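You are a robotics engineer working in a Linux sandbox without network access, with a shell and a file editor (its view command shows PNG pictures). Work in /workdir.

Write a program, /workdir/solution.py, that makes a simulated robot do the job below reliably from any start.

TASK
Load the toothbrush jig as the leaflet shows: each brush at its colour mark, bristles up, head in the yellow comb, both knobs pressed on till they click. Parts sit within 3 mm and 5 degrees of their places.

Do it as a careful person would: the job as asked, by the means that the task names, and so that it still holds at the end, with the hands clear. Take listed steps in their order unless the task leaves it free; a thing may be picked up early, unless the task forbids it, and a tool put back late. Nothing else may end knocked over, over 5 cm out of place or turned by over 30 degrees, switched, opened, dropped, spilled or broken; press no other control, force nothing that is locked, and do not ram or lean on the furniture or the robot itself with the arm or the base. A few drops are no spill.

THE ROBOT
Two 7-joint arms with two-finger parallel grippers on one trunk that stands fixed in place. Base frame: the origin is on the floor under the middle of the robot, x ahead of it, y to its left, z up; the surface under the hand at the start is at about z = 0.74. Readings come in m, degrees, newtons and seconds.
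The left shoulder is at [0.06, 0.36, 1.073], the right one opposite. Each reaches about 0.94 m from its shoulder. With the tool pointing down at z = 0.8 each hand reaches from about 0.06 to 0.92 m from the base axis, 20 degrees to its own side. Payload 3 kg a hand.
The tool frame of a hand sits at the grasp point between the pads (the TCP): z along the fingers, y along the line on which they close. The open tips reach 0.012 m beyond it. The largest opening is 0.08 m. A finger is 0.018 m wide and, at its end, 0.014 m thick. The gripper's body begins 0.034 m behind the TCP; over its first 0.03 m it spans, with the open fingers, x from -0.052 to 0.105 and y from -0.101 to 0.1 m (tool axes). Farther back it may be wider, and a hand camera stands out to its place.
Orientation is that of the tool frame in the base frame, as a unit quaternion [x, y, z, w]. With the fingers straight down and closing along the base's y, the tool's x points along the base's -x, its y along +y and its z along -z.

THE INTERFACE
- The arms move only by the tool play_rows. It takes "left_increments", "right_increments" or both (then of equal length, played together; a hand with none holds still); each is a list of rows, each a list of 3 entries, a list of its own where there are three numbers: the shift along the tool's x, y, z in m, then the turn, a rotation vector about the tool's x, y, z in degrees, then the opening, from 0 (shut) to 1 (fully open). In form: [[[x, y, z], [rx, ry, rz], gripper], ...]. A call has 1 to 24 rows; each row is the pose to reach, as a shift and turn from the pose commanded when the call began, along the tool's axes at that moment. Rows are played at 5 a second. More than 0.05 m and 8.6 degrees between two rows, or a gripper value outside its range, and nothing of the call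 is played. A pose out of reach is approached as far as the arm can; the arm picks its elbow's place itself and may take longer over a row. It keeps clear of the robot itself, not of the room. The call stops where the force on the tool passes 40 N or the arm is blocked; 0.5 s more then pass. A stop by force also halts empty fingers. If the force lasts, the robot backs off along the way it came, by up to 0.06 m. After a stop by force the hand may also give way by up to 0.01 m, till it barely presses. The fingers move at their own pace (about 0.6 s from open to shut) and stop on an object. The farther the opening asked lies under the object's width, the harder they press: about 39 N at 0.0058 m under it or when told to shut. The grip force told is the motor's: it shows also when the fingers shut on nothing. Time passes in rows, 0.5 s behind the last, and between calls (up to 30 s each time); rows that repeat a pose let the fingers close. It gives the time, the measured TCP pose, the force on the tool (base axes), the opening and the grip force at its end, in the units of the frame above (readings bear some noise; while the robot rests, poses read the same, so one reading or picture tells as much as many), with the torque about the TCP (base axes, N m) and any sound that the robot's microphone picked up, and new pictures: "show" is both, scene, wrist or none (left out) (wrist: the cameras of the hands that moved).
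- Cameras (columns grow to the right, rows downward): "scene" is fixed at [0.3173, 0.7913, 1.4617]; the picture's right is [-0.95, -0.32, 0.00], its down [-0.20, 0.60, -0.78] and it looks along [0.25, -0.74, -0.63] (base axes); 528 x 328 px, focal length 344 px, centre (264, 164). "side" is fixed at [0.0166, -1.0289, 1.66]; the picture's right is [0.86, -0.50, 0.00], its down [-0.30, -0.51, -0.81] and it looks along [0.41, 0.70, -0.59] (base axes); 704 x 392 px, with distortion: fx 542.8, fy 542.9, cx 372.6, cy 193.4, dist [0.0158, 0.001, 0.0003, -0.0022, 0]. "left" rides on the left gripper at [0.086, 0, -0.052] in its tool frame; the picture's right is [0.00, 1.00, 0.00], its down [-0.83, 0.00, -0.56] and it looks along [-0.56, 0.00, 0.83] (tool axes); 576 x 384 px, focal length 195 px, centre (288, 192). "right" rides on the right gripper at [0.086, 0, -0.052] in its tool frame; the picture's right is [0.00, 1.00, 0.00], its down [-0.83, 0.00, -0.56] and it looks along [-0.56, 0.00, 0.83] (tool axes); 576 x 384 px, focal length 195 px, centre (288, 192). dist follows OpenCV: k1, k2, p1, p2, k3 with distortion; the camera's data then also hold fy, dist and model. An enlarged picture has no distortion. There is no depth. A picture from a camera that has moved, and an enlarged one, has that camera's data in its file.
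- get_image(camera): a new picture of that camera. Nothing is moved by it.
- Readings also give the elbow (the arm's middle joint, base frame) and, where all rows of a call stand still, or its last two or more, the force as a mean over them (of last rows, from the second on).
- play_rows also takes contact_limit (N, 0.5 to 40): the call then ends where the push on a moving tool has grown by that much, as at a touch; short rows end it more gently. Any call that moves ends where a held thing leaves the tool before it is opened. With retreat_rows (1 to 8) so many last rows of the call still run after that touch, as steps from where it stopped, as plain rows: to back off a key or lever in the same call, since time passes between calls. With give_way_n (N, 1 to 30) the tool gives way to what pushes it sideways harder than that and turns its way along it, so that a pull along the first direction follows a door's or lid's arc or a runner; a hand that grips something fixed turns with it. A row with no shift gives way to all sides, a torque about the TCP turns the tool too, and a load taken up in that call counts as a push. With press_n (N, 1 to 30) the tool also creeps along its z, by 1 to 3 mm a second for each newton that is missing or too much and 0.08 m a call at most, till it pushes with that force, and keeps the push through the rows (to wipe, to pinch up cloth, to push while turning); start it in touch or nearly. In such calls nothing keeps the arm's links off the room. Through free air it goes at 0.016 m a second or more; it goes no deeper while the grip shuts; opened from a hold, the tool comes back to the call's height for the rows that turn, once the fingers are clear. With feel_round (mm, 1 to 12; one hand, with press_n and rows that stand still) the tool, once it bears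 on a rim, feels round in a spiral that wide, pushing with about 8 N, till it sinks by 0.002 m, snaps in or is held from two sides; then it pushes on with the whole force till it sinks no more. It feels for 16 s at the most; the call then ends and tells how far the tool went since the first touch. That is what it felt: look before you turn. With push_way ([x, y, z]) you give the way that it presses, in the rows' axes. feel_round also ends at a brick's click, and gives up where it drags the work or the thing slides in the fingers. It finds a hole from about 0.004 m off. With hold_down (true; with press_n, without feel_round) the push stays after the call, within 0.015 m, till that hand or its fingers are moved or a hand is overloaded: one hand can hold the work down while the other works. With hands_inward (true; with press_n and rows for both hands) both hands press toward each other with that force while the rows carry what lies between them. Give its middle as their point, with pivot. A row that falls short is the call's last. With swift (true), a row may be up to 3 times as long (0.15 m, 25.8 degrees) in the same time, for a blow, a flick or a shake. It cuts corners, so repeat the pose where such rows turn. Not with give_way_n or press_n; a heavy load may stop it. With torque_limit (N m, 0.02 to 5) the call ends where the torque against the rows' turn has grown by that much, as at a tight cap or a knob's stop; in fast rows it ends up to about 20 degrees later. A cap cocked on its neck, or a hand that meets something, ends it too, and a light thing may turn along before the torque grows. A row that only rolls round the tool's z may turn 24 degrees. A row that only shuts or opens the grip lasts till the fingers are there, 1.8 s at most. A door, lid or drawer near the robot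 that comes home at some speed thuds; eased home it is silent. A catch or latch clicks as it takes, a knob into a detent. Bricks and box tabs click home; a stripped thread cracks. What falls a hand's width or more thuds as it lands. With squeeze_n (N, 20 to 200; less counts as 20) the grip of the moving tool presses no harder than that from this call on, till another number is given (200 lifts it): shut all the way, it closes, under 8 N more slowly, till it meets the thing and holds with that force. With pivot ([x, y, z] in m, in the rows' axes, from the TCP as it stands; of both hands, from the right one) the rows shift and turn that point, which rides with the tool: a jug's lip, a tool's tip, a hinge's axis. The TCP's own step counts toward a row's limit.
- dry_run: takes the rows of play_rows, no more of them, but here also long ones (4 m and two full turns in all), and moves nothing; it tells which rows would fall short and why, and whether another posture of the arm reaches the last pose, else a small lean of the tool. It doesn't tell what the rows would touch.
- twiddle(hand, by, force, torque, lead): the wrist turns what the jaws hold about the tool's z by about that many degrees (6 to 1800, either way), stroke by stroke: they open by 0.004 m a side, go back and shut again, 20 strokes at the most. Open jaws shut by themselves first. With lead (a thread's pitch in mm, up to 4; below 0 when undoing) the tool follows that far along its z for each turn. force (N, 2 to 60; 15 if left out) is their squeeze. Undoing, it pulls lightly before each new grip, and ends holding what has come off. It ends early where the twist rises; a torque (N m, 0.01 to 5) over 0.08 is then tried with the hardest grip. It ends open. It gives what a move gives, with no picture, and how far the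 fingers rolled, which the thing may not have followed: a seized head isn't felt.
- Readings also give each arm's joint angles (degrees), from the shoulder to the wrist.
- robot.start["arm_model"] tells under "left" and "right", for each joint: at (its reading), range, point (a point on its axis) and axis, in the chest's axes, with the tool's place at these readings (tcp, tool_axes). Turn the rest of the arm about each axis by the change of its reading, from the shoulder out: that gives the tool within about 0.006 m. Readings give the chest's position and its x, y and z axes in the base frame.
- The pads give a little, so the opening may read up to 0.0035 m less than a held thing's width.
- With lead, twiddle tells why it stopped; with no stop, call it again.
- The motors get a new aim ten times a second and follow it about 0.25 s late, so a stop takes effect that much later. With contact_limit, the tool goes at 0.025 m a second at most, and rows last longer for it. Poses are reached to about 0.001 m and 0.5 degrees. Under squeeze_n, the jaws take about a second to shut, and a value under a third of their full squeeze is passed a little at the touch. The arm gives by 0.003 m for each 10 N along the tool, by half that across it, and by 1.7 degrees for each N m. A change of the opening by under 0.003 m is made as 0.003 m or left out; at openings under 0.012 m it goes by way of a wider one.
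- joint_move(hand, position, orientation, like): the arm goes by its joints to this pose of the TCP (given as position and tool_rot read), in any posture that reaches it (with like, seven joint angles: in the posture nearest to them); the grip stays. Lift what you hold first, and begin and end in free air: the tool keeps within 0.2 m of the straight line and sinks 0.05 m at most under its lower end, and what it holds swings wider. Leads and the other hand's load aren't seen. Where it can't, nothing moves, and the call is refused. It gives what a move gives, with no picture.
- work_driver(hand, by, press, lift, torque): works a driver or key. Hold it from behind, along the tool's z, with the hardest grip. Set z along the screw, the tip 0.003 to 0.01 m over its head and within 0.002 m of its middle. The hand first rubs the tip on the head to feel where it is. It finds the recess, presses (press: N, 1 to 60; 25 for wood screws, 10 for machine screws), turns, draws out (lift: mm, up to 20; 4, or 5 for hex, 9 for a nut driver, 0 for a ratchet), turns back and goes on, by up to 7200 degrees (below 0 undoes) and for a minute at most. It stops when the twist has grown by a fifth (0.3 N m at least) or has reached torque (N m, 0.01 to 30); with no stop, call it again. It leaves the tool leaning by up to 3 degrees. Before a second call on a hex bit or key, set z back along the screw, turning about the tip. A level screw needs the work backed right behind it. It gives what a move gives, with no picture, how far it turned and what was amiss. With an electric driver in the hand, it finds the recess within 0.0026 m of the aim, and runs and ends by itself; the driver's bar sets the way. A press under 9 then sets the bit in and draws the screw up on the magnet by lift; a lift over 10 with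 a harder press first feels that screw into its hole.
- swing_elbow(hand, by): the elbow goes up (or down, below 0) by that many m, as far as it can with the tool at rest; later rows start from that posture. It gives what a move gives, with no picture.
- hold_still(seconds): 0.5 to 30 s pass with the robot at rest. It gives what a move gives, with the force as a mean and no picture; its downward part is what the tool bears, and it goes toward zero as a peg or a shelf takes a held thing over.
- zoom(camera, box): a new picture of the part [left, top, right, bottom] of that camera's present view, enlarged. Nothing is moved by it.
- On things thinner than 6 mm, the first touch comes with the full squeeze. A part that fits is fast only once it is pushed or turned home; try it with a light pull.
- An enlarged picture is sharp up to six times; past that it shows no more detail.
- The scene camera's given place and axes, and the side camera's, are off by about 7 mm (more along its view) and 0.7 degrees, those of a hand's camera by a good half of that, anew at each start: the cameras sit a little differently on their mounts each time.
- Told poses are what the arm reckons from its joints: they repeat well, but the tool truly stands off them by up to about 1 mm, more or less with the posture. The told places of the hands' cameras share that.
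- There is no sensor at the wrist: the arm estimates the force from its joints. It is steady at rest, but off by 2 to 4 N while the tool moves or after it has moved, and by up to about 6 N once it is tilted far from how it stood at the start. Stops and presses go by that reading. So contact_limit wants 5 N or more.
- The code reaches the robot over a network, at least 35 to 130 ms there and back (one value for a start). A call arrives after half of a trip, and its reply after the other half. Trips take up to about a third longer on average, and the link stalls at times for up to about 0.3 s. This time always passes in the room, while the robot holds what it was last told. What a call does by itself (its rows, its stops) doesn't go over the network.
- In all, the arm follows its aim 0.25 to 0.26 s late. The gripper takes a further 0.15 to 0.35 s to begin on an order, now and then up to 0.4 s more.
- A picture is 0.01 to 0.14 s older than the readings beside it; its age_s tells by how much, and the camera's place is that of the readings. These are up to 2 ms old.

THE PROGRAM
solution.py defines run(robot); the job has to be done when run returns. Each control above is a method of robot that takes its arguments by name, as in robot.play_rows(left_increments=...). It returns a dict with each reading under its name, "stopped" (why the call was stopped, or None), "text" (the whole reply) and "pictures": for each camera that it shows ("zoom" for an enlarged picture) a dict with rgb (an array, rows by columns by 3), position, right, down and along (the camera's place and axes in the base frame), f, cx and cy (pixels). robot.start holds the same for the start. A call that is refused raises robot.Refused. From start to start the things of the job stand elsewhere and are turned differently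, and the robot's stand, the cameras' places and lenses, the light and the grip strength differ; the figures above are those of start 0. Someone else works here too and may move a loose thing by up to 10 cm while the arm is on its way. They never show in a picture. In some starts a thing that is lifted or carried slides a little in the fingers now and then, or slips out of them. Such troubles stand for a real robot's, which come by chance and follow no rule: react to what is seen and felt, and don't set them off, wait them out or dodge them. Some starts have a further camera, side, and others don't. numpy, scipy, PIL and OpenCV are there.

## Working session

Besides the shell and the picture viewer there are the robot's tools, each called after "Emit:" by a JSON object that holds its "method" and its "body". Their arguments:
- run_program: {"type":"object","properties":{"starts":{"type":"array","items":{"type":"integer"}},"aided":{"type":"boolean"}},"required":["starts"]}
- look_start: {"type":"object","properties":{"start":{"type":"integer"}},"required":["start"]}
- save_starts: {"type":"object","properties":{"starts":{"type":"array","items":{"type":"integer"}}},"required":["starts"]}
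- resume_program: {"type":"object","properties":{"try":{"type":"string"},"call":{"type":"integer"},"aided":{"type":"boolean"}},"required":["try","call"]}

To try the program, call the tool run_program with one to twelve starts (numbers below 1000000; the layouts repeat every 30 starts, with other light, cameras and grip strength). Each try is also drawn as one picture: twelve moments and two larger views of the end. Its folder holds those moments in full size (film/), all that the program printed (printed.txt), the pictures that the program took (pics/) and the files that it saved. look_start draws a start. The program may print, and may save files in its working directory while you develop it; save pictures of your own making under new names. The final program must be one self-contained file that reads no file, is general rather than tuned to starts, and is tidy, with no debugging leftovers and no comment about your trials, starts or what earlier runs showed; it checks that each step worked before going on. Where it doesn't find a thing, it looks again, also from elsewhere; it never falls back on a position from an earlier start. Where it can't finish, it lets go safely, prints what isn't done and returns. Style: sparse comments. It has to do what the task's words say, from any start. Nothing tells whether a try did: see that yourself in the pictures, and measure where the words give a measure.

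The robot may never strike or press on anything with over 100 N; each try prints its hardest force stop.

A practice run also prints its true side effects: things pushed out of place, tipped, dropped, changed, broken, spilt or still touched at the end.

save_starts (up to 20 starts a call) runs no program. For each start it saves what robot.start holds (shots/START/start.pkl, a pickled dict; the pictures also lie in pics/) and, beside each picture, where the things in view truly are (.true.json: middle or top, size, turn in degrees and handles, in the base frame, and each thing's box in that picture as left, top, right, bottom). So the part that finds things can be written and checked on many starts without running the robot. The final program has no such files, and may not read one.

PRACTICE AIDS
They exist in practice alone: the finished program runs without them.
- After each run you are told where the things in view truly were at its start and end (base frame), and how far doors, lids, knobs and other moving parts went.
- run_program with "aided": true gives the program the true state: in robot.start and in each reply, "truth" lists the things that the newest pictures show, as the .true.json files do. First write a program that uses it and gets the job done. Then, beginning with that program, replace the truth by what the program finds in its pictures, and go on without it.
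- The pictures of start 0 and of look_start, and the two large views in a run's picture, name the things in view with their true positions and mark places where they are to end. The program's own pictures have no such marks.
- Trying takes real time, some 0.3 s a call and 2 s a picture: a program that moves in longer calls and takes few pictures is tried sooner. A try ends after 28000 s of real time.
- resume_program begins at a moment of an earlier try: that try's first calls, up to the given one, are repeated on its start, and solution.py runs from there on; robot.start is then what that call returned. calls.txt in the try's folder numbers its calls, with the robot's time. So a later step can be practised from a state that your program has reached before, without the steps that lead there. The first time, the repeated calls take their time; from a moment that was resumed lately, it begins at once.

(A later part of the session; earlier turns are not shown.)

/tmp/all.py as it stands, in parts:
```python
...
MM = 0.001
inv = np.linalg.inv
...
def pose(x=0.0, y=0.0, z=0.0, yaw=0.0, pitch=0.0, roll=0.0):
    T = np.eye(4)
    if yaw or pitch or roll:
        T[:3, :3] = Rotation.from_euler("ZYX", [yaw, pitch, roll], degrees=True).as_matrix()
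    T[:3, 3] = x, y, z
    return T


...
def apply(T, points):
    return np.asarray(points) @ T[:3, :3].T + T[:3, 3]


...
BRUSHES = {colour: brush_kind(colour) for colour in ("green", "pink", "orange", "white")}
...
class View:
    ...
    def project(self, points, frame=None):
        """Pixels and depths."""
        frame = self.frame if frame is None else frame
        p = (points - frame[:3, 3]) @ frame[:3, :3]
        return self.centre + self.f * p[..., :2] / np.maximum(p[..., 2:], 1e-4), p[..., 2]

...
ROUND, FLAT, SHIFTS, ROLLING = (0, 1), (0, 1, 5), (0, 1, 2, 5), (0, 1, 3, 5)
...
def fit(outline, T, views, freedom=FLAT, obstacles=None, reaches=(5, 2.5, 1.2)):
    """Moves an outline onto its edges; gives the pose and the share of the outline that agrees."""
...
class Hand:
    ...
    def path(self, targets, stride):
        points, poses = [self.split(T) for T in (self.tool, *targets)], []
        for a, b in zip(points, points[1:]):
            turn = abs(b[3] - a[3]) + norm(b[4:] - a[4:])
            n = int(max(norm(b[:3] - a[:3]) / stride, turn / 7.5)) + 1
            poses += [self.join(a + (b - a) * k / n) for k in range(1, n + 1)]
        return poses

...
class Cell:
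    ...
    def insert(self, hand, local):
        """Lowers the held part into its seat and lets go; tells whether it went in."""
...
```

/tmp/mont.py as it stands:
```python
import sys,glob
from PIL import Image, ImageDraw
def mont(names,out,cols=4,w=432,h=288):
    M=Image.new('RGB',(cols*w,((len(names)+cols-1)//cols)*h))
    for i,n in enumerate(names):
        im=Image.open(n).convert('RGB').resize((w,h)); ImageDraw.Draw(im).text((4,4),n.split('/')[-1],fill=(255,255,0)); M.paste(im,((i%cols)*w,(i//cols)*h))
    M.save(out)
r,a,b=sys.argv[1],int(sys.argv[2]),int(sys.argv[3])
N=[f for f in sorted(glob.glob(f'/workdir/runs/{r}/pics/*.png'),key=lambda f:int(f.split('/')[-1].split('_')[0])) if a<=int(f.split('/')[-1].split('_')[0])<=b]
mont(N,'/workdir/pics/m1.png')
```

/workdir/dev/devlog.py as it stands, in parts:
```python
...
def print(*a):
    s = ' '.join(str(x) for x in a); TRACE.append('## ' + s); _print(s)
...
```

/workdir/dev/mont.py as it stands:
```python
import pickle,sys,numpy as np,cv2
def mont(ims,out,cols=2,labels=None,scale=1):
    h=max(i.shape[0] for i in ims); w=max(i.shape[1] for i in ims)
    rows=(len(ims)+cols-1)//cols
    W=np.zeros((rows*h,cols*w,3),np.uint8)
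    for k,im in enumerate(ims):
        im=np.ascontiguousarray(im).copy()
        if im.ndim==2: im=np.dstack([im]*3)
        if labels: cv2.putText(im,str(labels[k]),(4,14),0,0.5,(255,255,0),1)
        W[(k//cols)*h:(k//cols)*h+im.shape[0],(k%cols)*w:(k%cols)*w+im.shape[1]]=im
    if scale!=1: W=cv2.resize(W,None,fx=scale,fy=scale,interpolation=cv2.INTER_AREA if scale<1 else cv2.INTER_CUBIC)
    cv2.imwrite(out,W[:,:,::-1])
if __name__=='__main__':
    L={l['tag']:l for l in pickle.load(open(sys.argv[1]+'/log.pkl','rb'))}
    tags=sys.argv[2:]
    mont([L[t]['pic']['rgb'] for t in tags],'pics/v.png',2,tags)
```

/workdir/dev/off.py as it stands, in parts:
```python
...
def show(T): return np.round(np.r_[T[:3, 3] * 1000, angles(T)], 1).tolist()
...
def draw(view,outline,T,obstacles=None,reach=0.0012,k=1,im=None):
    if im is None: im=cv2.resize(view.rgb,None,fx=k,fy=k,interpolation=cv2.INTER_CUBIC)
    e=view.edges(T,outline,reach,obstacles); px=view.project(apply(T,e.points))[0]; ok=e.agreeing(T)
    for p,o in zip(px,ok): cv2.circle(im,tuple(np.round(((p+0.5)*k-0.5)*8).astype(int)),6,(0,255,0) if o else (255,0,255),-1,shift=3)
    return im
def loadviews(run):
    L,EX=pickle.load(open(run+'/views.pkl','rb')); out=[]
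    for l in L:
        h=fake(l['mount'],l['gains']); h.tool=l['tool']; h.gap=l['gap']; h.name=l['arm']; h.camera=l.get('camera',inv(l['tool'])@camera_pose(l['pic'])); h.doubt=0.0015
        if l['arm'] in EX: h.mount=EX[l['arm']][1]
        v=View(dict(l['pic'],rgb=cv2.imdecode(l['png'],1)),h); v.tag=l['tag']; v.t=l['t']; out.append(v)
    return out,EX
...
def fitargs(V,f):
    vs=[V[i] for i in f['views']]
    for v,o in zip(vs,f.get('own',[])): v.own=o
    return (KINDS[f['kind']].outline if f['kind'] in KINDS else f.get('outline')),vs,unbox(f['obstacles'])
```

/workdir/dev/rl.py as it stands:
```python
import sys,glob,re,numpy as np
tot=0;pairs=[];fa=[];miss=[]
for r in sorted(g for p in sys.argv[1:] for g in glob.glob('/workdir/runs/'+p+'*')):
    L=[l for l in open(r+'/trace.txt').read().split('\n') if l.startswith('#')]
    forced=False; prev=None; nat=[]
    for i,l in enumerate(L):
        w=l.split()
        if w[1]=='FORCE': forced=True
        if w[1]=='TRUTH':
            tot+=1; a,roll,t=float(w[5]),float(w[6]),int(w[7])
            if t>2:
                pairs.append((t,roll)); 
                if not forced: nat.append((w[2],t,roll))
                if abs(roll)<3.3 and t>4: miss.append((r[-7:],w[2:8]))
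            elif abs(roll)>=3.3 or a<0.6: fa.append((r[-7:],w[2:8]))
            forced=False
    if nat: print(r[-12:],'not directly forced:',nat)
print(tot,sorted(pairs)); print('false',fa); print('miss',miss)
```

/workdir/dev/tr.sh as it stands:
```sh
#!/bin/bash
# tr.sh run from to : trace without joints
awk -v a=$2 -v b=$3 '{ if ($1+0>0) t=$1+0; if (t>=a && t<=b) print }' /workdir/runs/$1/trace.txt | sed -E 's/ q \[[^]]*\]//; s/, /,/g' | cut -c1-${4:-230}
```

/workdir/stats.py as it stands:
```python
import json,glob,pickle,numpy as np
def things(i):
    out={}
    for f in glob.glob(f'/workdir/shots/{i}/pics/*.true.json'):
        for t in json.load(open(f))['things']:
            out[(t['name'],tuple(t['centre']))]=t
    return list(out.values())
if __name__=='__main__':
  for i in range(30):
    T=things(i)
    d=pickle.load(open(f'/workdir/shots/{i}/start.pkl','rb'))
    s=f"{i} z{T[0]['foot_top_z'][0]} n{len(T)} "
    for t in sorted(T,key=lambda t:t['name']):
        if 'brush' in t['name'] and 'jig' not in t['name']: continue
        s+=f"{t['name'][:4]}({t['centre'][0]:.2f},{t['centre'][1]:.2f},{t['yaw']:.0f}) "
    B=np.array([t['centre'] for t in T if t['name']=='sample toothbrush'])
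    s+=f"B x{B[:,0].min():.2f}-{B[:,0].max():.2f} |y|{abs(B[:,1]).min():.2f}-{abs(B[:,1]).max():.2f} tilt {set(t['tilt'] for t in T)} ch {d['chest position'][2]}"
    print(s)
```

Emit:
{"method": "run_program", "body": {"starts": [107,116,117,119,102], "aided": true}}

```text
start 107: the program ran to its end; ended at 837 s after 516 calls; force stops 0; side effects: none; picture: runs/050_start107/film.png
truly, at the start (base frame, m): handle comb middle [0.498, -0.014, 0.753], turned 79.0 degrees; neck comb middle [0.824, 0.006, 0.753], turned -89.0 degrees; sample toothbrush middle [0.47, 0.396, 0.749], turned 108.0 degrees; sample toothbrush middle [0.412, -0.326, 0.749], turned 145.0 degrees; sample toothbrush middle [0.685, 0.403, 0.749], turned 94.0 degrees; sample toothbrush middle [0.613, -0.382, 0.749], turned 93.0 degrees; sample toothbrush middle [0.815, 0.384, 0.749], turned -90.0 degrees; sample toothbrush middle [0.737, -0.266, 0.749], turned 95.0 degrees; sample toothbrush middle [0.603, 0.34, 0.749], turned -68.0 degrees; sample toothbrush middle [0.86, -0.367, 0.749], turned -78.0 degrees; sample toothbrush middle [0.663, -0.294, 0.749], turned -84.0 degrees; sample toothbrush middle [0.758, 0.383, 0.749], turned -97.0 degrees; keeper bar middle [0.869, 0.049, 0.745], turned -91.0 degrees; push knob middle [0.449, 0.174, 0.749], turned 153.0 degrees; push knob middle [0.396, -0.126, 0.749], turned -119.0 degrees
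truly, at the end (base frame, m): handle comb middle [0.635, 0.05, 0.763], turned 90.0 degrees; neck comb middle [0.732, 0.05, 0.763], turned -90.0 degrees; sample toothbrush middle [0.683, 0.18, 0.775], turned 0.0 degrees; sample toothbrush middle [0.683, 0.151, 0.775], turned 0.0 degrees; sample toothbrush middle [0.684, 0.123, 0.775], turned 0.0 degrees; sample toothbrush middle [0.684, 0.006, 0.775], turned 0.0 degrees; sample toothbrush middle [0.684, 0.093, 0.775], turned 0.0 degrees; sample toothbrush middle [0.683, 0.035, 0.775], turned 0.0 degrees; sample toothbrush middle [0.683, 0.065, 0.775], turned 0.0 degrees; sample toothbrush middle [0.684, -0.023, 0.775], turned 0.0 degrees; sample toothbrush middle [0.685, -0.081, 0.775], turned 0.0 degrees; sample toothbrush middle [0.683, -0.052, 0.775], turned 0.0 degrees; keeper bar middle [0.688, 0.051, 0.784], turned -90.0 degrees; push knob middle [0.689, 0.216, 0.799], turned 153.0 degrees; push knob middle [0.689, -0.116, 0.799], turned -119.0 degrees
Looking again: the yellow comb is not where it was.
The jig is loaded.
END tilts [0, 0, 0, 0, 0, 0, 0, 0, 0, 0] others []
real 536 cpu 61

start 116: the program ran to its end; ended at 857 s after 536 calls; force stops 0; side effects: none; picture: runs/050_start116/film.png
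truly, at the start (base frame, m): handle comb middle [0.496, -0.002, 0.753], turned -99.0 degrees; neck comb middle [0.817, 0.088, 0.753], turned -91.0 degrees; sample toothbrush middle [0.476, 0.369, 0.749], turned 91.0 degrees; sample toothbrush middle [0.421, -0.228, 0.749], turned 171.0 degrees; sample toothbrush middle [0.678, 0.372, 0.749], turned 82.0 degrees; sample toothbrush middle [0.555, -0.308, 0.749], turned 95.0 degrees; sample toothbrush middle [0.883, 0.488, 0.749], turned -31.0 degrees; sample toothbrush middle [0.735, -0.254, 0.749], turned 96.0 degrees; sample toothbrush middle [0.536, 0.275, 0.749], turned 85.0 degrees; sample toothbrush middle [0.823, -0.302, 0.749], turned -86.0 degrees; sample toothbrush middle [0.614, -0.297, 0.749], turned -79.0 degrees; sample toothbrush middle [0.744, 0.414, 0.749], turned -80.0 degrees; keeper bar middle [0.867, 0.031, 0.745], turned -89.0 degrees; push knob middle [0.425, 0.194, 0.749], turned 148.0 degrees; push knob middle [0.429, 0.005, 0.749], turned -2.0 degrees
truly, at the end (base frame, m): handle comb middle [0.635, 0.05, 0.763], turned -90.0 degrees; neck comb middle [0.732, 0.05, 0.763], turned -90.0 degrees; sample toothbrush middle [0.683, 0.181, 0.775], turned 0.0 degrees; sample toothbrush middle [0.683, 0.152, 0.775], turned 0.0 degrees; sample toothbrush middle [0.683, 0.123, 0.775], turned 0.0 degrees; sample toothbrush middle [0.683, 0.006, 0.775], turned 0.0 degrees; sample toothbrush middle [0.683, 0.094, 0.775], turned 0.0 degrees; sample toothbrush middle [0.683, 0.035, 0.775], turned 0.0 degrees; sample toothbrush middle [0.683, 0.065, 0.775], turned 0.0 degrees; sample toothbrush middle [0.685, -0.023, 0.775], turned 0.0 degrees; sample toothbrush middle [0.685, -0.08, 0.775],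 turned 0.0 degrees; sample toothbrush middle [0.683, -0.051, 0.775], turned 0.0 degrees; keeper bar middle [0.689, 0.05, 0.784], turned -90.0 degrees; push knob middle [0.689, 0.216, 0.799], turned 149.0 degrees; push knob middle [0.689, -0.116, 0.799], turned -2.0 degrees
The jig is loaded.
END tilts [0, 0, 0, 0, 0, 0, 0, 0, 0, 0] others []
real 569 cpu 46

start 117: the program ran to its end; ended at 752 s after 485 calls; force stops 0; side effects: none; picture: runs/050_start117/film.png
truly, at the start (base frame, m): handle comb middle [0.517, -0.083, 0.753], turned -97.0 degrees; neck comb middle [0.827, -0.054, 0.753], turned 88.0 degrees; sample toothbrush middle [0.471, 0.252, 0.749], turned -83.0 degrees; sample toothbrush middle [0.352, -0.316, 0.749], turned 82.0 degrees; sample toothbrush middle [0.691, 0.29, 0.749], turned 112.0 degrees; sample toothbrush middle [0.569, -0.374, 0.749], turned 117.0 degrees; sample toothbrush middle [0.807, 0.278, 0.749], turned -87.0 degrees; sample toothbrush middle [0.758, -0.327, 0.749], turned 90.0 degrees; sample toothbrush middle [0.537, 0.268, 0.749], turned 88.0 degrees; sample toothbrush middle [0.821, -0.34, 0.749], turned 88.0 degrees; sample toothbrush middle [0.699, -0.347, 0.749], turned -79.0 degrees; sample toothbrush middle [0.76, 0.293, 0.749], turned -92.0 degrees; keeper bar middle [0.877, -0.124, 0.745], turned -90.0 degrees; push knob middle [0.349, 0.066, 0.749], turned 94.0 degrees; push knob middle [0.454, -0.23, 0.749], turned -157.0 degrees
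truly, at the end (base frame, m): handle comb middle [0.635, -0.049, 0.763], turned -90.0 degrees; neck comb middle [0.732, -0.05, 0.763], turned 90.0 degrees; sample toothbrush middle [0.683, 0.081, 0.775], turned -1.0 degrees; sample toothbrush middle [0.685, 0.052, 0.775], turned -1.0 degrees; sample toothbrush middle [0.683, 0.023, 0.775], turned -1.0 degrees; sample toothbrush middle [0.684, -0.093, 0.775], turned -1.0 degrees; sample toothbrush middle [0.685, -0.006, 0.775], turned -1.0 degrees; sample toothbrush middle [0.684, -0.064, 0.775], turned -1.0 degrees; sample toothbrush middle [0.685, -0.035, 0.775], turned 0.0 degrees; sample toothbrush middle [0.684, -0.123, 0.775], turned 0.0 degrees; sample toothbrush middle [0.685, -0.18, 0.775], turned 0.0 degrees; sample toothbrush middle [0.683, -0.151, 0.775], turned -1.0 degrees; keeper bar middle [0.69, -0.05, 0.784], turned -90.0 degrees; push knob middle [0.689, 0.116, 0.799], turned 113.0 degrees; push knob middle [0.689, -0.216, 0.799], turned -156.0 degrees
The jig is loaded.
END tilts [0, 0, 0, 0, 0, 0, 0, 0, 0, 0] others []
real 497 cpu 41

start 119: the program ran to its end; ended at 885 s after 536 calls; force stops 0; side effects: none; picture: runs/050_start119/film.png
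truly, at the start (base frame, m): handle comb middle [0.436, 0.016, 0.753], turned -44.0 degrees; neck comb middle [0.819, 0.072, 0.753], turned -95.0 degrees; sample toothbrush middle [0.342, 0.235, 0.749], turned -128.0 degrees; sample toothbrush middle [0.477, -0.257, 0.749], turned -117.0 degrees; sample toothbrush middle [0.658, 0.439, 0.749], turned 98.0 degrees; sample toothbrush middle [0.604, -0.333, 0.749], turned 90.0 degrees; sample toothbrush middle [0.844, 0.405, 0.749], turned -72.0 degrees; sample toothbrush middle [0.738, -0.297, 0.749], turned 100.0 degrees; sample toothbrush middle [0.531, 0.415, 0.749], turned 58.0 degrees; sample toothbrush middle [0.846, -0.362, 0.749], turned -131.0 degrees; sample toothbrush middle [0.66, -0.225, 0.749], turned -83.0 degrees; sample toothbrush middle [0.745, 0.346, 0.749], turned -79.0 degrees; keeper bar middle [0.877, 0.05, 0.745], turned -90.0 degrees; push knob middle [0.542, 0.273, 0.749], turned -53.0 degrees; push knob middle [0.386, -0.186, 0.749], turned -140.0 degrees
truly, at the end (base frame, m): handle comb middle [0.635, 0.049, 0.763], turned -90.0 degrees; neck comb middle [0.732, 0.049, 0.763], turned 90.0 degrees; sample toothbrush middle [0.683, 0.18, 0.775], turned 0.0 degrees; sample toothbrush middle [0.683, 0.151, 0.775], turned 0.0 degrees; sample toothbrush middle [0.683, 0.122, 0.775], turned 0.0 degrees; sample toothbrush middle [0.684, 0.006, 0.775], turned 0.0 degrees; sample toothbrush middle [0.683, 0.064, 0.775], turned 0.0 degrees; sample toothbrush middle [0.684, 0.035, 0.775], turned 0.0 degrees; sample toothbrush middle [0.684, 0.093, 0.775], turned 0.0 degrees; sample toothbrush middle [0.684, -0.023, 0.775], turned 0.0 degrees; sample toothbrush middle [0.685, -0.081, 0.775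], turned 0.0 degrees; sample toothbrush middle [0.683, -0.052, 0.775], turned 0.0 degrees; keeper bar middle [0.689, 0.05, 0.784], turned -90.0 degrees; push knob middle [0.689, 0.216, 0.799], turned -53.0 degrees; push knob middle [0.689, -0.116, 0.799], turned -139.0 degrees
Looking again: the blue comb is not where it was.
The jig is loaded.
END tilts [0, 0, 0, 0, 0, 0, 0, 0, 0, 0] others []
real 580 cpu 62

start 102: the program ran to its end; ended at 1199 s after 701 calls; force stops 0; side effects: none; picture: runs/050_start102/film.png
truly, at the start (base frame, m): handle comb middle [0.401, 0.083, 0.753], turned 78.0 degrees; neck comb middle [0.811, 0.019, 0.753], turned -90.0 degrees; sample toothbrush middle [0.382, 0.375, 0.749], turned 168.0 degrees; sample toothbrush middle [0.469, -0.178, 0.749], turned 170.0 degrees; sample toothbrush middle [0.666, 0.345, 0.749], turned 85.0 degrees; sample toothbrush middle [0.596, -0.256, 0.749], turned 86.0 degrees; sample toothbrush middle [0.804, 0.392, 0.749], turned -75.0 degrees; sample toothbrush middle [0.753, -0.228, 0.749], turned 87.0 degrees; sample toothbrush middle [0.544, 0.325, 0.749], turned -97.0 degrees; sample toothbrush middle [0.841, -0.326, 0.749], turned 113.0 degrees; sample toothbrush middle [0.674, -0.246, 0.749], turned 107.0 degrees; sample toothbrush middle [0.731, 0.425, 0.749], turned -95.0 degrees; keeper bar middle [0.873, 0.165, 0.745], turned -93.0 degrees; push knob middle [0.501, 0.127, 0.749], turned -67.0 degrees; push knob middle [0.545, -0.06, 0.749], turned 59.0 degrees
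truly, at the end (base frame, m): handle comb middle [0.635, 0.05, 0.763], turned 90.0 degrees; neck comb middle [0.732, 0.051, 0.763], turned -90.0 degrees; sample toothbrush middle [0.684, 0.181, 0.775], turned 0.0 degrees; sample toothbrush middle [0.684, 0.152, 0.775], turned 0.0 degrees; sample toothbrush middle [0.684, 0.123, 0.775], turned 0.0 degrees; sample toothbrush middle [0.683, 0.008, 0.775], turned 0.0 degrees; sample toothbrush middle [0.684, 0.094, 0.775], turned 0.0 degrees; sample toothbrush middle [0.683, 0.036, 0.775], turned 0.0 degrees; sample toothbrush middle [0.684, 0.065, 0.775], turned 0.0 degrees; sample toothbrush middle [0.683, -0.022, 0.775], turned 1.0 degrees; sample toothbrush middle [0.683, -0.08, 0.775], turned 0.0 degrees; sample toothbrush middle [0.683, -0.051, 0.775], turned 0.0 degrees; keeper bar middle [0.69, 0.05, 0.784], turned -90.0 degrees; push knob middle [0.689, 0.216, 0.799], turned -70.0 degrees; push knob middle [0.689, -0.116, 0.799], turned 62.0 degrees
Looking again: the white brush slipped out of the fingers.
Looking again: the fingers met something beside the white brush.
The jig is loaded.
END tilts [0, 0, 0, 0, 0, 0, 0, 0, 0, 0] others []
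real 779 cpu 133
```

```bash
cd /workdir/dev; python3 rl.py 050; python3 mg.py 050 | cut -c1-1500; grep -n "met something" ../runs/050_start102/trace.txt
```

```text
050_start102 not directly forced: [('green', 4, -3.9), ('green', 5, -4.5)]
050_start117 not directly forced: [('pink', 7, -6.6)]
181 [(4, -3.9), (5, -4.5), (7, -6.6), (7, -5.3), (7, -4.8), (8, -6.1), (8, 6.0), (9, 5.7), (10, 7.1), (10, 8.2), (11, 7.0), (11, 7.9), (12, -11.0), (12, 10.4), (12, 10.8), (13, -8.3), (14, -14.5), (15, -10.6), (17, 8.1), (17, 12.5)]
false []
miss []
50_start102 119.2:gauge yellow comb 0.92 [0,0,-11,0,4,0] | 153.0:wig2 | 181.6:gauge green brush 0.83 [0,0,1,0,-5,0] | 190.4:check green brush 0.86 [-2.6,0.4,-0.0,0.4,0.0,-3.9] | 204.4:gauge green brush 0.76 [10,0,0,0,0,0] | 213.8:check green brush 0.84 [-3.9,0.1,-0.0,-0.2,-0.0,-4.5] | 360.6:the white brush slipped out of the fingers. | 566.1:exam white brush [0.0,-0.0,0.0] 0.73 [632,-71,776,22,1,0] | 709.0:check white brush 0.89 [2.5,-0.3,-0.0,0.4,-0.0,-2.1] | 750.8:the fingers met something beside the white br | 1094.5:exam red bar [0.0,-0.0,0.0] 0.69 [833,244,740,87,0,0] | 1138.8:wig2 | 1180.0:wig2 | 1198.4:[0,0,0,0,0,0,0,0,0,0] others []
50_start107 108.2:wig3 | 112.6:wig4 | 147.1:the yellow comb is not where it was. | 238.0:wig2 | 480.3:aim 0.57 [0.9,0.3,0.0,-0.1,-0.0,0.0] | 783.3:wig2 | 820.2:wig2 | 836.7:[0,0,0,0,0,0,0,0,0,0] others []
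50_start116 107.7:wig3 | 159.7:wig2 | 483.8:check white brush 0.81 [2.2,2.3,-0.1,-0.1,0.0,10.8] | 670.2:sight red bar 0.67 | 799.3:wig2 | 838.1:wig2 | 856.6:[0,0,0,0,0,0,0,0,0,0] others []
50_start117 120.5:wig2 | 650.2:exam red bar [0.0,-0.0,0.0] 0.68 [833,-206,741,90,0,0] | 701.7:wig2 | 735.0:wig2 | 751.6:[0,0,0,0,0,0,0,0,0,0] others []
50_start119 det pink brush 0.81 0.45 | 97.2:the blue comb is not where it was. | det pink brush 0.80 0.45 | 201.2:wig2 | 255.9:wig2 | 453.2:aim 0.59 [1.4,1.5,0.0,-0.6,-0.0,0.0] | 514.0:aim 0.53 [2.1,2.1,0.0,-0.7,-0.0,0.0] | 826.9:wig2 | 864.8:wig2 | 885.3:[0,0,0,0,0,0,0,0,0,0] others []
495:## Looking again: the fingers met something beside the white brush.
```

```bash
cd /workdir/dev; ./tr.sh 050_start102 170 232 190 | cut -c1-190; echo; ./tr.sh 050_start102 738 752 190;  ./tr.sh 050_start102 752 900 190 | grep -E "^#" | grep -vE "unwind|brush 0\.|brush 1\.|knob|bar|rummage" | cut -c1-150
```

```text
172.1 l [539.7,272.4,824.4] [-99.0,0.2,-0.0] gap 11.5 grip 31.8 F [0.8,-0.5,1.1] M [0.19,0.48,0.01] v35 
175.3 l [667.2,179.6,802.2] [-179.9,0.0,-0.3] gap 11.5 grip 32.2 F [0.3,0.3,-0.4] M [0.16,0.15,0.19] v35 
176.2 l [668.4,181.4,800.8] [-180.3,0.0,0.3] gap 11.5 grip 31.6 F [0.5,-1.2,-0.1] M [0.19,0.19,0.02] v35 
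#  gauge green brush 0.87 [0.08,-0.08,0.0,-0.15,0.0,0.0]
#  aim 0.74 [-0.53,0.03,0.0,-0.13,-0.0,0.0]
177.5 l [667.9,180.4,792.7] [-179.9,0.0,-0.3] gap 11.5 grip 31.9 F [0.7,-0.8,-0.2] M [0.0,0.15,0.01] v36 
178.9 l [668.4,180.6,781.8] [-179.8,-0.1,0.2] gap 11.5 grip 31.8 F [-0.4,-0.7,-0.5] M [0.25,0.2,-0.15] v36 stopped in row 2 (left hand): the force on the tool changed by as much as was asked
#  off [0.12,-0.28,2.55,0.14,0.18,-0.12]
180.2 l [668.3,180.5,806.7] [-179.7,-0.1,0.2] gap 11.5 grip 31.7 F [1.3,-1.7,-1.1] M [0.22,0.26,-0.07] v36 
181.6 l [668.6,181.4,801.5] [-179.8,-0.1,0.2] gap 11.5 grip 32.1 F [0.8,-1.6,0.3] M [0.28,0.21,0.08] v36 
#  gauge green brush 0.83 [-0.37,0.14,1.19,0.37,-4.72,-0.01]
#  aim 0.71 [-0.94,-0.57,0.0,-0.19,-0.0,0.0]
183.0 l [669.4,180.0,792.1] [-180.7,0.0,4.2] gap 11.5 grip 31.7 F [1.9,-1.2,-2.2] M [0.22,0.17,-0.15] v37 
184.4 l [669.9,180.6,781.2] [-180.1,0.3,4.8] gap 11.8 grip 31.8 F [2.0,-1.5,0.6] M [0.35,0.32,0.0] v37 stopped in row 2 (left hand): the force on the tool changed by as much as was asked; th
#  off [0.53,0.48,2.0,0.21,0.09,0.31]
185.2 l [669.6,180.5,783.3] [-180.2,0.4,4.8] gap 11.8 grip 32.1 F [1.4,-1.6,-0.4] M [0.35,0.35,-0.1] v37 
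186.1 l [669.6,180.4,781.5] [-180.2,0.4,4.8] gap 11.8 grip 32.2 F [1.3,-2.0,-0.2] M [0.35,0.11,-0.07] v37 
187.4 l [669.6,180.4,781.5] [-180.1,0.3,4.8] gap 14.6 grip 0.1 F [1.3,-2.2,0.1] M [0.34,0.11,-0.1] v37 
189.0 l [669.6,180.8,821.1] [-180.2,0.4,4.8] gap 14.6 grip 0.0 F [0.5,-1.4,-0.2] M [0.39,0.1,-0.15] v37 
190.4 l [669.5,180.6,836.4] [-180.2,0.4,4.8] gap 44.6 grip 0.0 F [0.8,-0.9,0.0] M [0.07,0.19,-0.07] v37 
#  TRUTH green left 37 0.86 -3.9 4 [4]
#  check green brush 0.86 [-2.55,0.42,-0.01,0.35,0.0,-3.9]
194.5 l [689.5,180.7,827.3] [-86.0,0.3,2.1] gap 14.6 grip 0.0 F [0.6,-0.4,-0.3] M [0.05,0.21,0.13] v38 
197.8 l [706.3,181.1,820.3] [0.0,-0.3,0.1] gap 14.6 grip 0.1 F [0.7,-1.8,0.0] M [0.23,0.28,-0.03] v38 
198.8 l [706.8,180.7,802.3] [0.5,0.1,-0.2] gap 14.6 grip 0.1 F [-0.6,-0.4,-0.2] M [-0.02,0.09,-0.17] v38 
200.5 l [706.0,180.6,779.0] [0.5,0.1,-0.2] gap 14.6 grip 0.1 F [0.2,-1.1,1.9] M [0.09,0.07,0.14] v38 
201.6 l [706.0,180.5,778.9] [0.5,0.5,0.2] gap 10.6 grip 31.9 F [0.0,-1.3,1.6] M [0.08,0.12,-0.05] v38 
203.0 l [705.5,180.8,819.1] [0.5,0.5,0.2] gap 10.6 grip 31.9 F [1.8,-0.3,-0.6] M [0.11,0.22,-0.16] v38 
204.4 l [709.2,181.3,801.1] [-0.0,-0.3,0.1] gap 10.6 grip 32.2 F [1.0,-1.2,-0.6] M [0.33,0.2,-0.12] v38 
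#  gauge green brush 0.76 [10.43,0.2,0.0,-0.32,-0.0,0.0]
#  aim 0.91 [0.46,-0.16,0.0,0.12,-0.0,0.0]
206.2 l [699.1,180.3,791.9] [0.5,0.1,-0.3] gap 10.6 grip 32.0 F [2.9,-0.6,-0.5] M [0.12,0.41,0.01] v39 
207.6 l [699.1,180.7,777.7] [0.5,0.1,-0.2] gap 10.6 grip 31.9 F [0.1,0.0,-0.4] M [0.07,0.19,0.09] v39 
#  off [0.34,0.14,-1.27,-0.08,-0.23,0.03]
208.3 l [699.1,180.3,779.8] [0.5,-0.3,0.1] gap 10.6 grip 32.1 F [0.2,-0.7,-0.5] M [0.2,0.21,0.06] v39 
209.3 l [698.5,180.7,778.1] [0.5,0.5,-0.3] gap 10.6 grip 32.0 F [-0.3,-0.2,-0.3] M [0.23,0.13,0.0] v39 
210.6 l [698.4,180.8,778.0] [0.5,0.5,-0.3] gap 13.7 grip 0.1 F [-0.3,-0.1,-0.3] M [0.23,0.15,0.01] v39 
212.4 l [698.2,180.9,817.5] [0.5,0.5,-0.3] gap 13.7 grip 0.1 F [0.3,-1.9,-0.7] M [0.28,0.07,-0.18] v39 
213.8 l [698.8,180.6,832.9] [0.5,0.5,-0.3] gap 44.6 grip 0.1 F [1.4,-0.1,-1.7] M [-0.04,0.12,-0.23] v39 
#  TRUTH green left 39 0.84 -4.5 5 [5]
#  check green brush 0.84 [-3.88,0.08,-0.01,-0.15,-0.0,-4.5]
215.8 l [705.7,181.1,819.2] [0.0,0.0,0.0] gap 14.6 grip 0.0 F [1.0,-1.1,0.0] M [0.22,0.23,0.06] v40 
216.8 l [705.5,180.9,802.6] [0.1,0.0,0.0] gap 14.6 grip 0.2 F [0.8,-1.8,-0.3] M [0.24,0.25,-0.12] v40 
218.7 l [705.4,180.6,779.7] [0.1,0.0,0.0] gap 14.6 grip 0.1 F [0.6,-0.5,0.4] M [0.09,0.23,0.08] v40 
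219.8 l [705.4,180.6,779.7] [0.1,0.0,0.0] gap 9.6 grip 31.8 F [0.6,-0.3,0.5] M [0.09,0.24,0.08] v40 
221.2 l [706.1,180.3,819.3] [0.0,0.0,0.0] gap 9.6 grip 32.2 F [1.5,-1.4,-0.8] M [0.27,0.3,-0.22] v40 
222.6 l [709.5,181.1,801.9] [0.1,0.0,0.0] gap 9.6 grip 31.5 F [0.5,-1.4,-0.5] M [0.17,0.18,-0.1] v40 
#  gauge green brush 0.8 [-0.62,0.13,1.63,0.23,2.03,0.01]
#  aim 0.89 [0.57,-0.06,0.0,0.15,-0.0,0.0]
223.8 l [709.1,180.7,792.2] [0.1,-0.2,-1.8] gap 9.6 grip 31.9 F [0.1,-1.7,-0.5] M [0.35,0.12,0.03] v41 
225.3 l [709.6,180.9,778.9] [-0.0,0.2,-2.2] gap 9.6 grip 31.9 F [-0.8,-0.1,1.1] M [-0.04,-0.06,0.07] v41 stopped in row 2 (left hand): the force on the tool changed by as much as was asked; 
#  off [0.13,0.3,-0.18,0.07,-0.18,0.23]
226.1 l [709.5,180.7,781.0] [0.0,0.2,-2.2] gap 9.6 grip 31.6 F [-0.7,1.0,0.1] M [-0.12,-0.07,0.02] v41 
227.0 l [709.5,181.0,778.8] [-0.0,0.2,-2.2] gap 9.6 grip 31.9 F [-0.6,0.2,-0.7] M [0.12,0.11,0.07] v41 
228.3 l [709.5,181.0,778.8] [-0.0,0.2,-2.2] gap 12.5 grip 0.0 F [-0.8,0.2,-0.5] M [0.09,0.13,0.06] v41 
229.8 l [709.7,180.9,819.1] [-0.0,0.2,-2.2] gap 12.5 grip 0.0 F [-0.7,-2.4,1.8] M [0.5,0.02,-0.14] v41 
231.3 l [709.6,181.1,833.9] [-0.0,0.2,-2.2] gap 44.6 grip 0.1 F [0.4,0.5,0.3] M [0.05,0.05,-0.26] v41 
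#  TRUTH green left 41 0.81 -1.8 0 [0]
#  check green brush 0.81 [-0.59,-0.14,-0.0,-0.18,0.0,-1.8]
#  direct green brush left -8 0 0 0.025

741.3 l [676.8,92.9,834.4] [-86.3,-0.2,0.1] gap 44.9 grip 0.2 F [0.3,-0.7,1.0] M [0.1,0.41,-0.03] v110 
744.7 l [675.0,64.8,834.6] [-0.3,0.2,0.1] gap 44.9 grip 0.0 F [2.0,-0.1,-0.6] M [-0.09,0.32,-0.04] v110 
#  TRUTH white left 110 0.94 -1.3 0 [0,0,0,0,0,0]
#  check white brush 0.94 [0.67,0.42,-0.0,-0.26,-0.0,-1.3]
#  direct white brush left -8 0 0 0.025
747.9 l [497.1,-104.9,807.8] [-59.7,-0.0,-0.3] gap 44.9 grip 0.2 F [1.4,-1.6,1.1] M [0.25,0.38,0.03] v111 
#  sight white brush 0.97 [500.31,-112.18,740.17,-60.09,-0.0,0.0] [0.36,-0.32,0.0,0.07,-0.0,0.0]
749.5 l [495.8,-105.2,775.6] [-60.3,0.0,-0.2] gap 25.0 grip 0.1 F [-1.5,-1.1,0.7] M [0.09,0.04,0.13] v112 
750.8 l [496.1,-106.3,768.3] [-60.3,-0.3,-0.3] gap 25.0 grip 0.0 F [-0.4,1.1,1.1] M [0.04,0.19,0.07] v112 stopped in row 1 (left hand): the force on the tool changed by as much as was asked;
## Looking again: the fingers met something beside the white brush.
751.8 l [495.8,-105.2,768.5] [-60.3,-0.1,0.1] gap 28.8 grip 0.1 F [0.7,0.8,0.6] M [0.06,0.29,0.06] v112 
#  trace [457.98,-60.5,748.48,-59.55,-1.8,-0.01]
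#  recognise [(0,0.95,[740.0,-60.0,-0.0,0.0]),(0,0.88,[740.0,-60.0,-0.0,-1.0]),(3,0.73,[740.0,-60.0,-0.0,0.0]),(3,0.72,[736.0,-60.0,3.0,2.0]),(1,0.7,[
#  examine white brush [0.0,-0.0,0.0] 0.9543 [458.29,-60.12,739.73,-60.26,0.0,0.0]
#  TRUTH green left 124 0.81 -2.2 0 [0,0,0,0,0,0]
#  TRUTH green left 125 0.88 -0.8 0 [0,0,0,0,0,0]
#  TRUTH pink left 126 0.84 -1.8 0 [0,0,0,0,0,0]
#  TRUTH white left 127 0.95 -1.4 0 [0,0,0,0,0,0]
#  TRUTH white left 128 0.95 -2.0 0 [0,0,0,0,0,0]
#  TRUTH white right 129 0.85 -2.4 0 [0,0,0,0,0,0]
#  direct white brush left -8 0 0 0.025
#  aim 0.82 [-0.31,-0.27,0.0,-0.0,-0.0,0.0]
#  off [0.33,-0.22,0.0,0.17,-0.03,-0.26]
#  TRUTH white left 132 0.95 -1.3 0 [0,0,0,0,0,0,0]
#  direct pink brush right -8 0 0 0.025
```

```bash
cd /workdir/dev; sed -n 20,60p off.py; cat vf.py; ./tr.sh 050_start102 160 172 190 | grep "^#"
```

```text
    return im
def loadviews(run):
    L,EX=pickle.load(open(run+'/views.pkl','rb')); out=[]
    for l in L:
        h=fake(l['mount'],l['gains']); h.tool=l['tool']; h.gap=l['gap']; h.name=l['arm']; h.camera=l.get('camera',inv(l['tool'])@camera_pose(l['pic'])); h.doubt=0.0015
        if l['arm'] in EX: h.mount=EX[l['arm']][1]
        v=View(dict(l['pic'],rgb=cv2.imdecode(l['png'],1)),h); v.tag=l['tag']; v.t=l['t']; out.append(v)
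    return out,EX
from stats import things
def truthkind(t):
    return {'handle comb':COMBS['blue'],'neck comb':COMBS['yellow'],'keeper bar':BAR,'push knob':KNOB}.get(t['name'])
STOCK=[(COMBS['blue'],1),(COMBS['yellow'],1),(BAR,1),(KNOB,2),(BRUSHES['green'],2),(BRUSHES['pink'],2),(BRUSHES['orange'],2),(BRUSHES['white'],4)]

KINDS={k.name+(str(n) if n else ''):k for b in [*BRUSHES.values(), *COMBS.values(), BAR, KNOB] for n,k in enumerate(b.stances)}
def unbox(d):
    if d is None: return None
    b=Boxes.__new__(Boxes); b.__dict__.update(d); return b
def fitlist(EX,kind=None):
    return [(i,f) for i,f in enumerate(EX['fits']) if kind is None or kind in f['kind']]
def fitargs(V,f):
    vs=[V[i] for i in f['views']]
    for v,o in zip(vs,f.get('own',[])): v.own=o
    return (KINDS[f['kind']].outline if f['kind'] in KINDS else f.get('outline')),vs,unbox(f['obstacles'])
from off import *
V,EX=loadviews('/workdir/runs/'+sys.argv[1])
if len(sys.argv)==2 or not sys.argv[2].isdigit():
    print(' '.join(f"{i}:{f['kind'][:7]}/{len(f['freedom'])}/v{f['views'][-1]}/{f['a']:.2f}" for i,f in fitlist(EX,(sys.argv+[None])[2]) if f['views'][-1]>21 or len(sys.argv)>3))
else:
    ims=[];lab=[]
    for i in map(int,sys.argv[2:]):
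        f=EX['fits'][i]; O,vs,ob=fitargs(V,f)
        O=O or jig_outline('green green pink white white white white pink orange orange'.split())
        for v in vs: ims.append(draw(v,O,f['S'],ob,k=1)); lab.append(f"{i} {f['kind']} v{V.index(v)} {f['a']:.2f}")
    mont(ims,'/workdir/pics/v.png',3 if len(ims)>4 else 2,lab)
#  sight green brush 0.93 [382.07,375.09,740.17,168.52,-0.0,0.0] [-0.86,0.37,0.0,0.14,-0.0,0.0]
```

```bash
cd /workdir/dev; cat > /tmp/g.py <<'EOF'
import sys; sys.path.insert(0,'/workdir/dev')
from off import *
V,EX=loadviews('/workdir/runs/050_start102'); F=EX['fits']
ims=[];lab=[]
for vi in (35,36,37,38,39,41):
    fs=[f for f in F if f['views']==[vi] and 'brush' in f['kind']]
    f=fs[-1] if vi in (37,39,41) else max(fs,key=lambda f:f['a']); O,vs,ob=fitargs(V,f); v=vs[0]
    im=draw(v,O,f['S'],ob,k=2); px=v.project(apply(f['S'],BRUSHES['green'].corners))[0]*2
    lo=np.clip(px.min(0)-[120,30],0,None).astype(int); hi=(px.max(0)+[120,30]).astype(int)
    c=im[lo[1]:hi[1],lo[0]:hi[0]]; ims.append(cv2.resize(c,(480,720))); lab.append(f"v{vi} {f['a']:.2f} x{f['S'][0,3]*1000:.1f}")
    sc=[]
    for dx in range(-12,13,3):
        S,a=fit(O,f['S']@pose(dx*MM),[v],FLAT,None,(2.5,1.2)); sc.append((dx,round((inv(f['S'])@S)[0,3]*1000,1),round(float(a),2)))
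    print(vi,show(f['S']),sc)
mont(ims,'/workdir/pics/v.png',3,lab)
EOF
python3 /tmp/g.py
```

```text
35 [683.0, 181.2, 787.4, -0.5, 0.0, -0.0] [(-12, np.float64(-5.9), 0.64), (-9, np.float64(-1.6), 0.77), (-6, np.float64(-0.4), 0.86), (-3, np.float64(-0.0), 0.88), (0, np.float64(-0.0), 0.86), (3, np.float64(0.0), 0.87), (6, np.float64(0.1), 0.87), (9, np.float64(0.7), 0.85), (12, np.float64(1.4), 0.77)]
36 [683.2, 181.5, 789.6, 0.5, -4.5, -0.1] [(-12, np.float64(-6.2), 0.55), (-9, np.float64(-2.2), 0.74), (-6, np.float64(-0.5), 0.82), (-3, np.float64(-0.2), 0.82), (0, np.float64(-0.0), 0.83), (3, np.float64(0.4), 0.84), (6, np.float64(0.5), 0.82), (9, np.float64(0.8), 0.81), (12, np.float64(1.2), 0.76)]
37 [680.4, 180.3, 766.2, 0.3, 0.0, -3.9] [(-12, np.float64(-11.3), 0.5), (-9, np.float64(-6.8), 0.62), (-6, np.float64(-0.4), 0.83), (-3, np.float64(-0.0), 0.86), (0, np.float64(-0.0), 0.86), (3, np.float64(-0.0), 0.86), (6, np.float64(0.3), 0.86), (9, np.float64(2.3), 0.78), (12, np.float64(3.4), 0.75)]
38 [689.3, 181.4, 791.9, -0.4, -6.4, -0.3] [(-12, np.float64(-10.9), 0.63), (-9, np.float64(-4.4), 0.66), (-6, np.float64(-0.4), 0.81), (-3, np.float64(0.0), 0.82), (0, np.float64(0.0), 0.82), (3, np.float64(0.2), 0.84), (6, np.float64(0.8), 0.82), (9, np.float64(2.1), 0.75), (12, np.float64(3.6), 0.72)]
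39 [679.8, 180.2, 766.2, 0.1, -0.0, -4.5] [(-12, np.float64(-7.1), 0.72), (-9, np.float64(-4.8), 0.79), (-6, np.float64(-2.7), 0.83), (-3, np.float64(-0.1), 0.89), (0, np.float64(0.0), 0.91), (3, np.float64(-0.0), 0.9), (6, np.float64(0.6), 0.88), (9, np.float64(2.2), 0.76), (12, np.float64(4.7), 0.68)]
41 [683.1, 180.4, 766.2, 0.1, 0.0, -1.8] [(-12, np.float64(-9.6), 0.72), (-9, np.float64(-4.0), 0.78), (-6, np.float64(-0.6), 0.91), (-3, np.float64(-0.0), 0.93), (0, np.float64(0.0), 0.92), (3, np.float64(0.2), 0.92), (6, np.float64(1.3), 0.91), (9, np.float64(4.7), 0.78), (12, np.float64(7.0), 0.75)]
```

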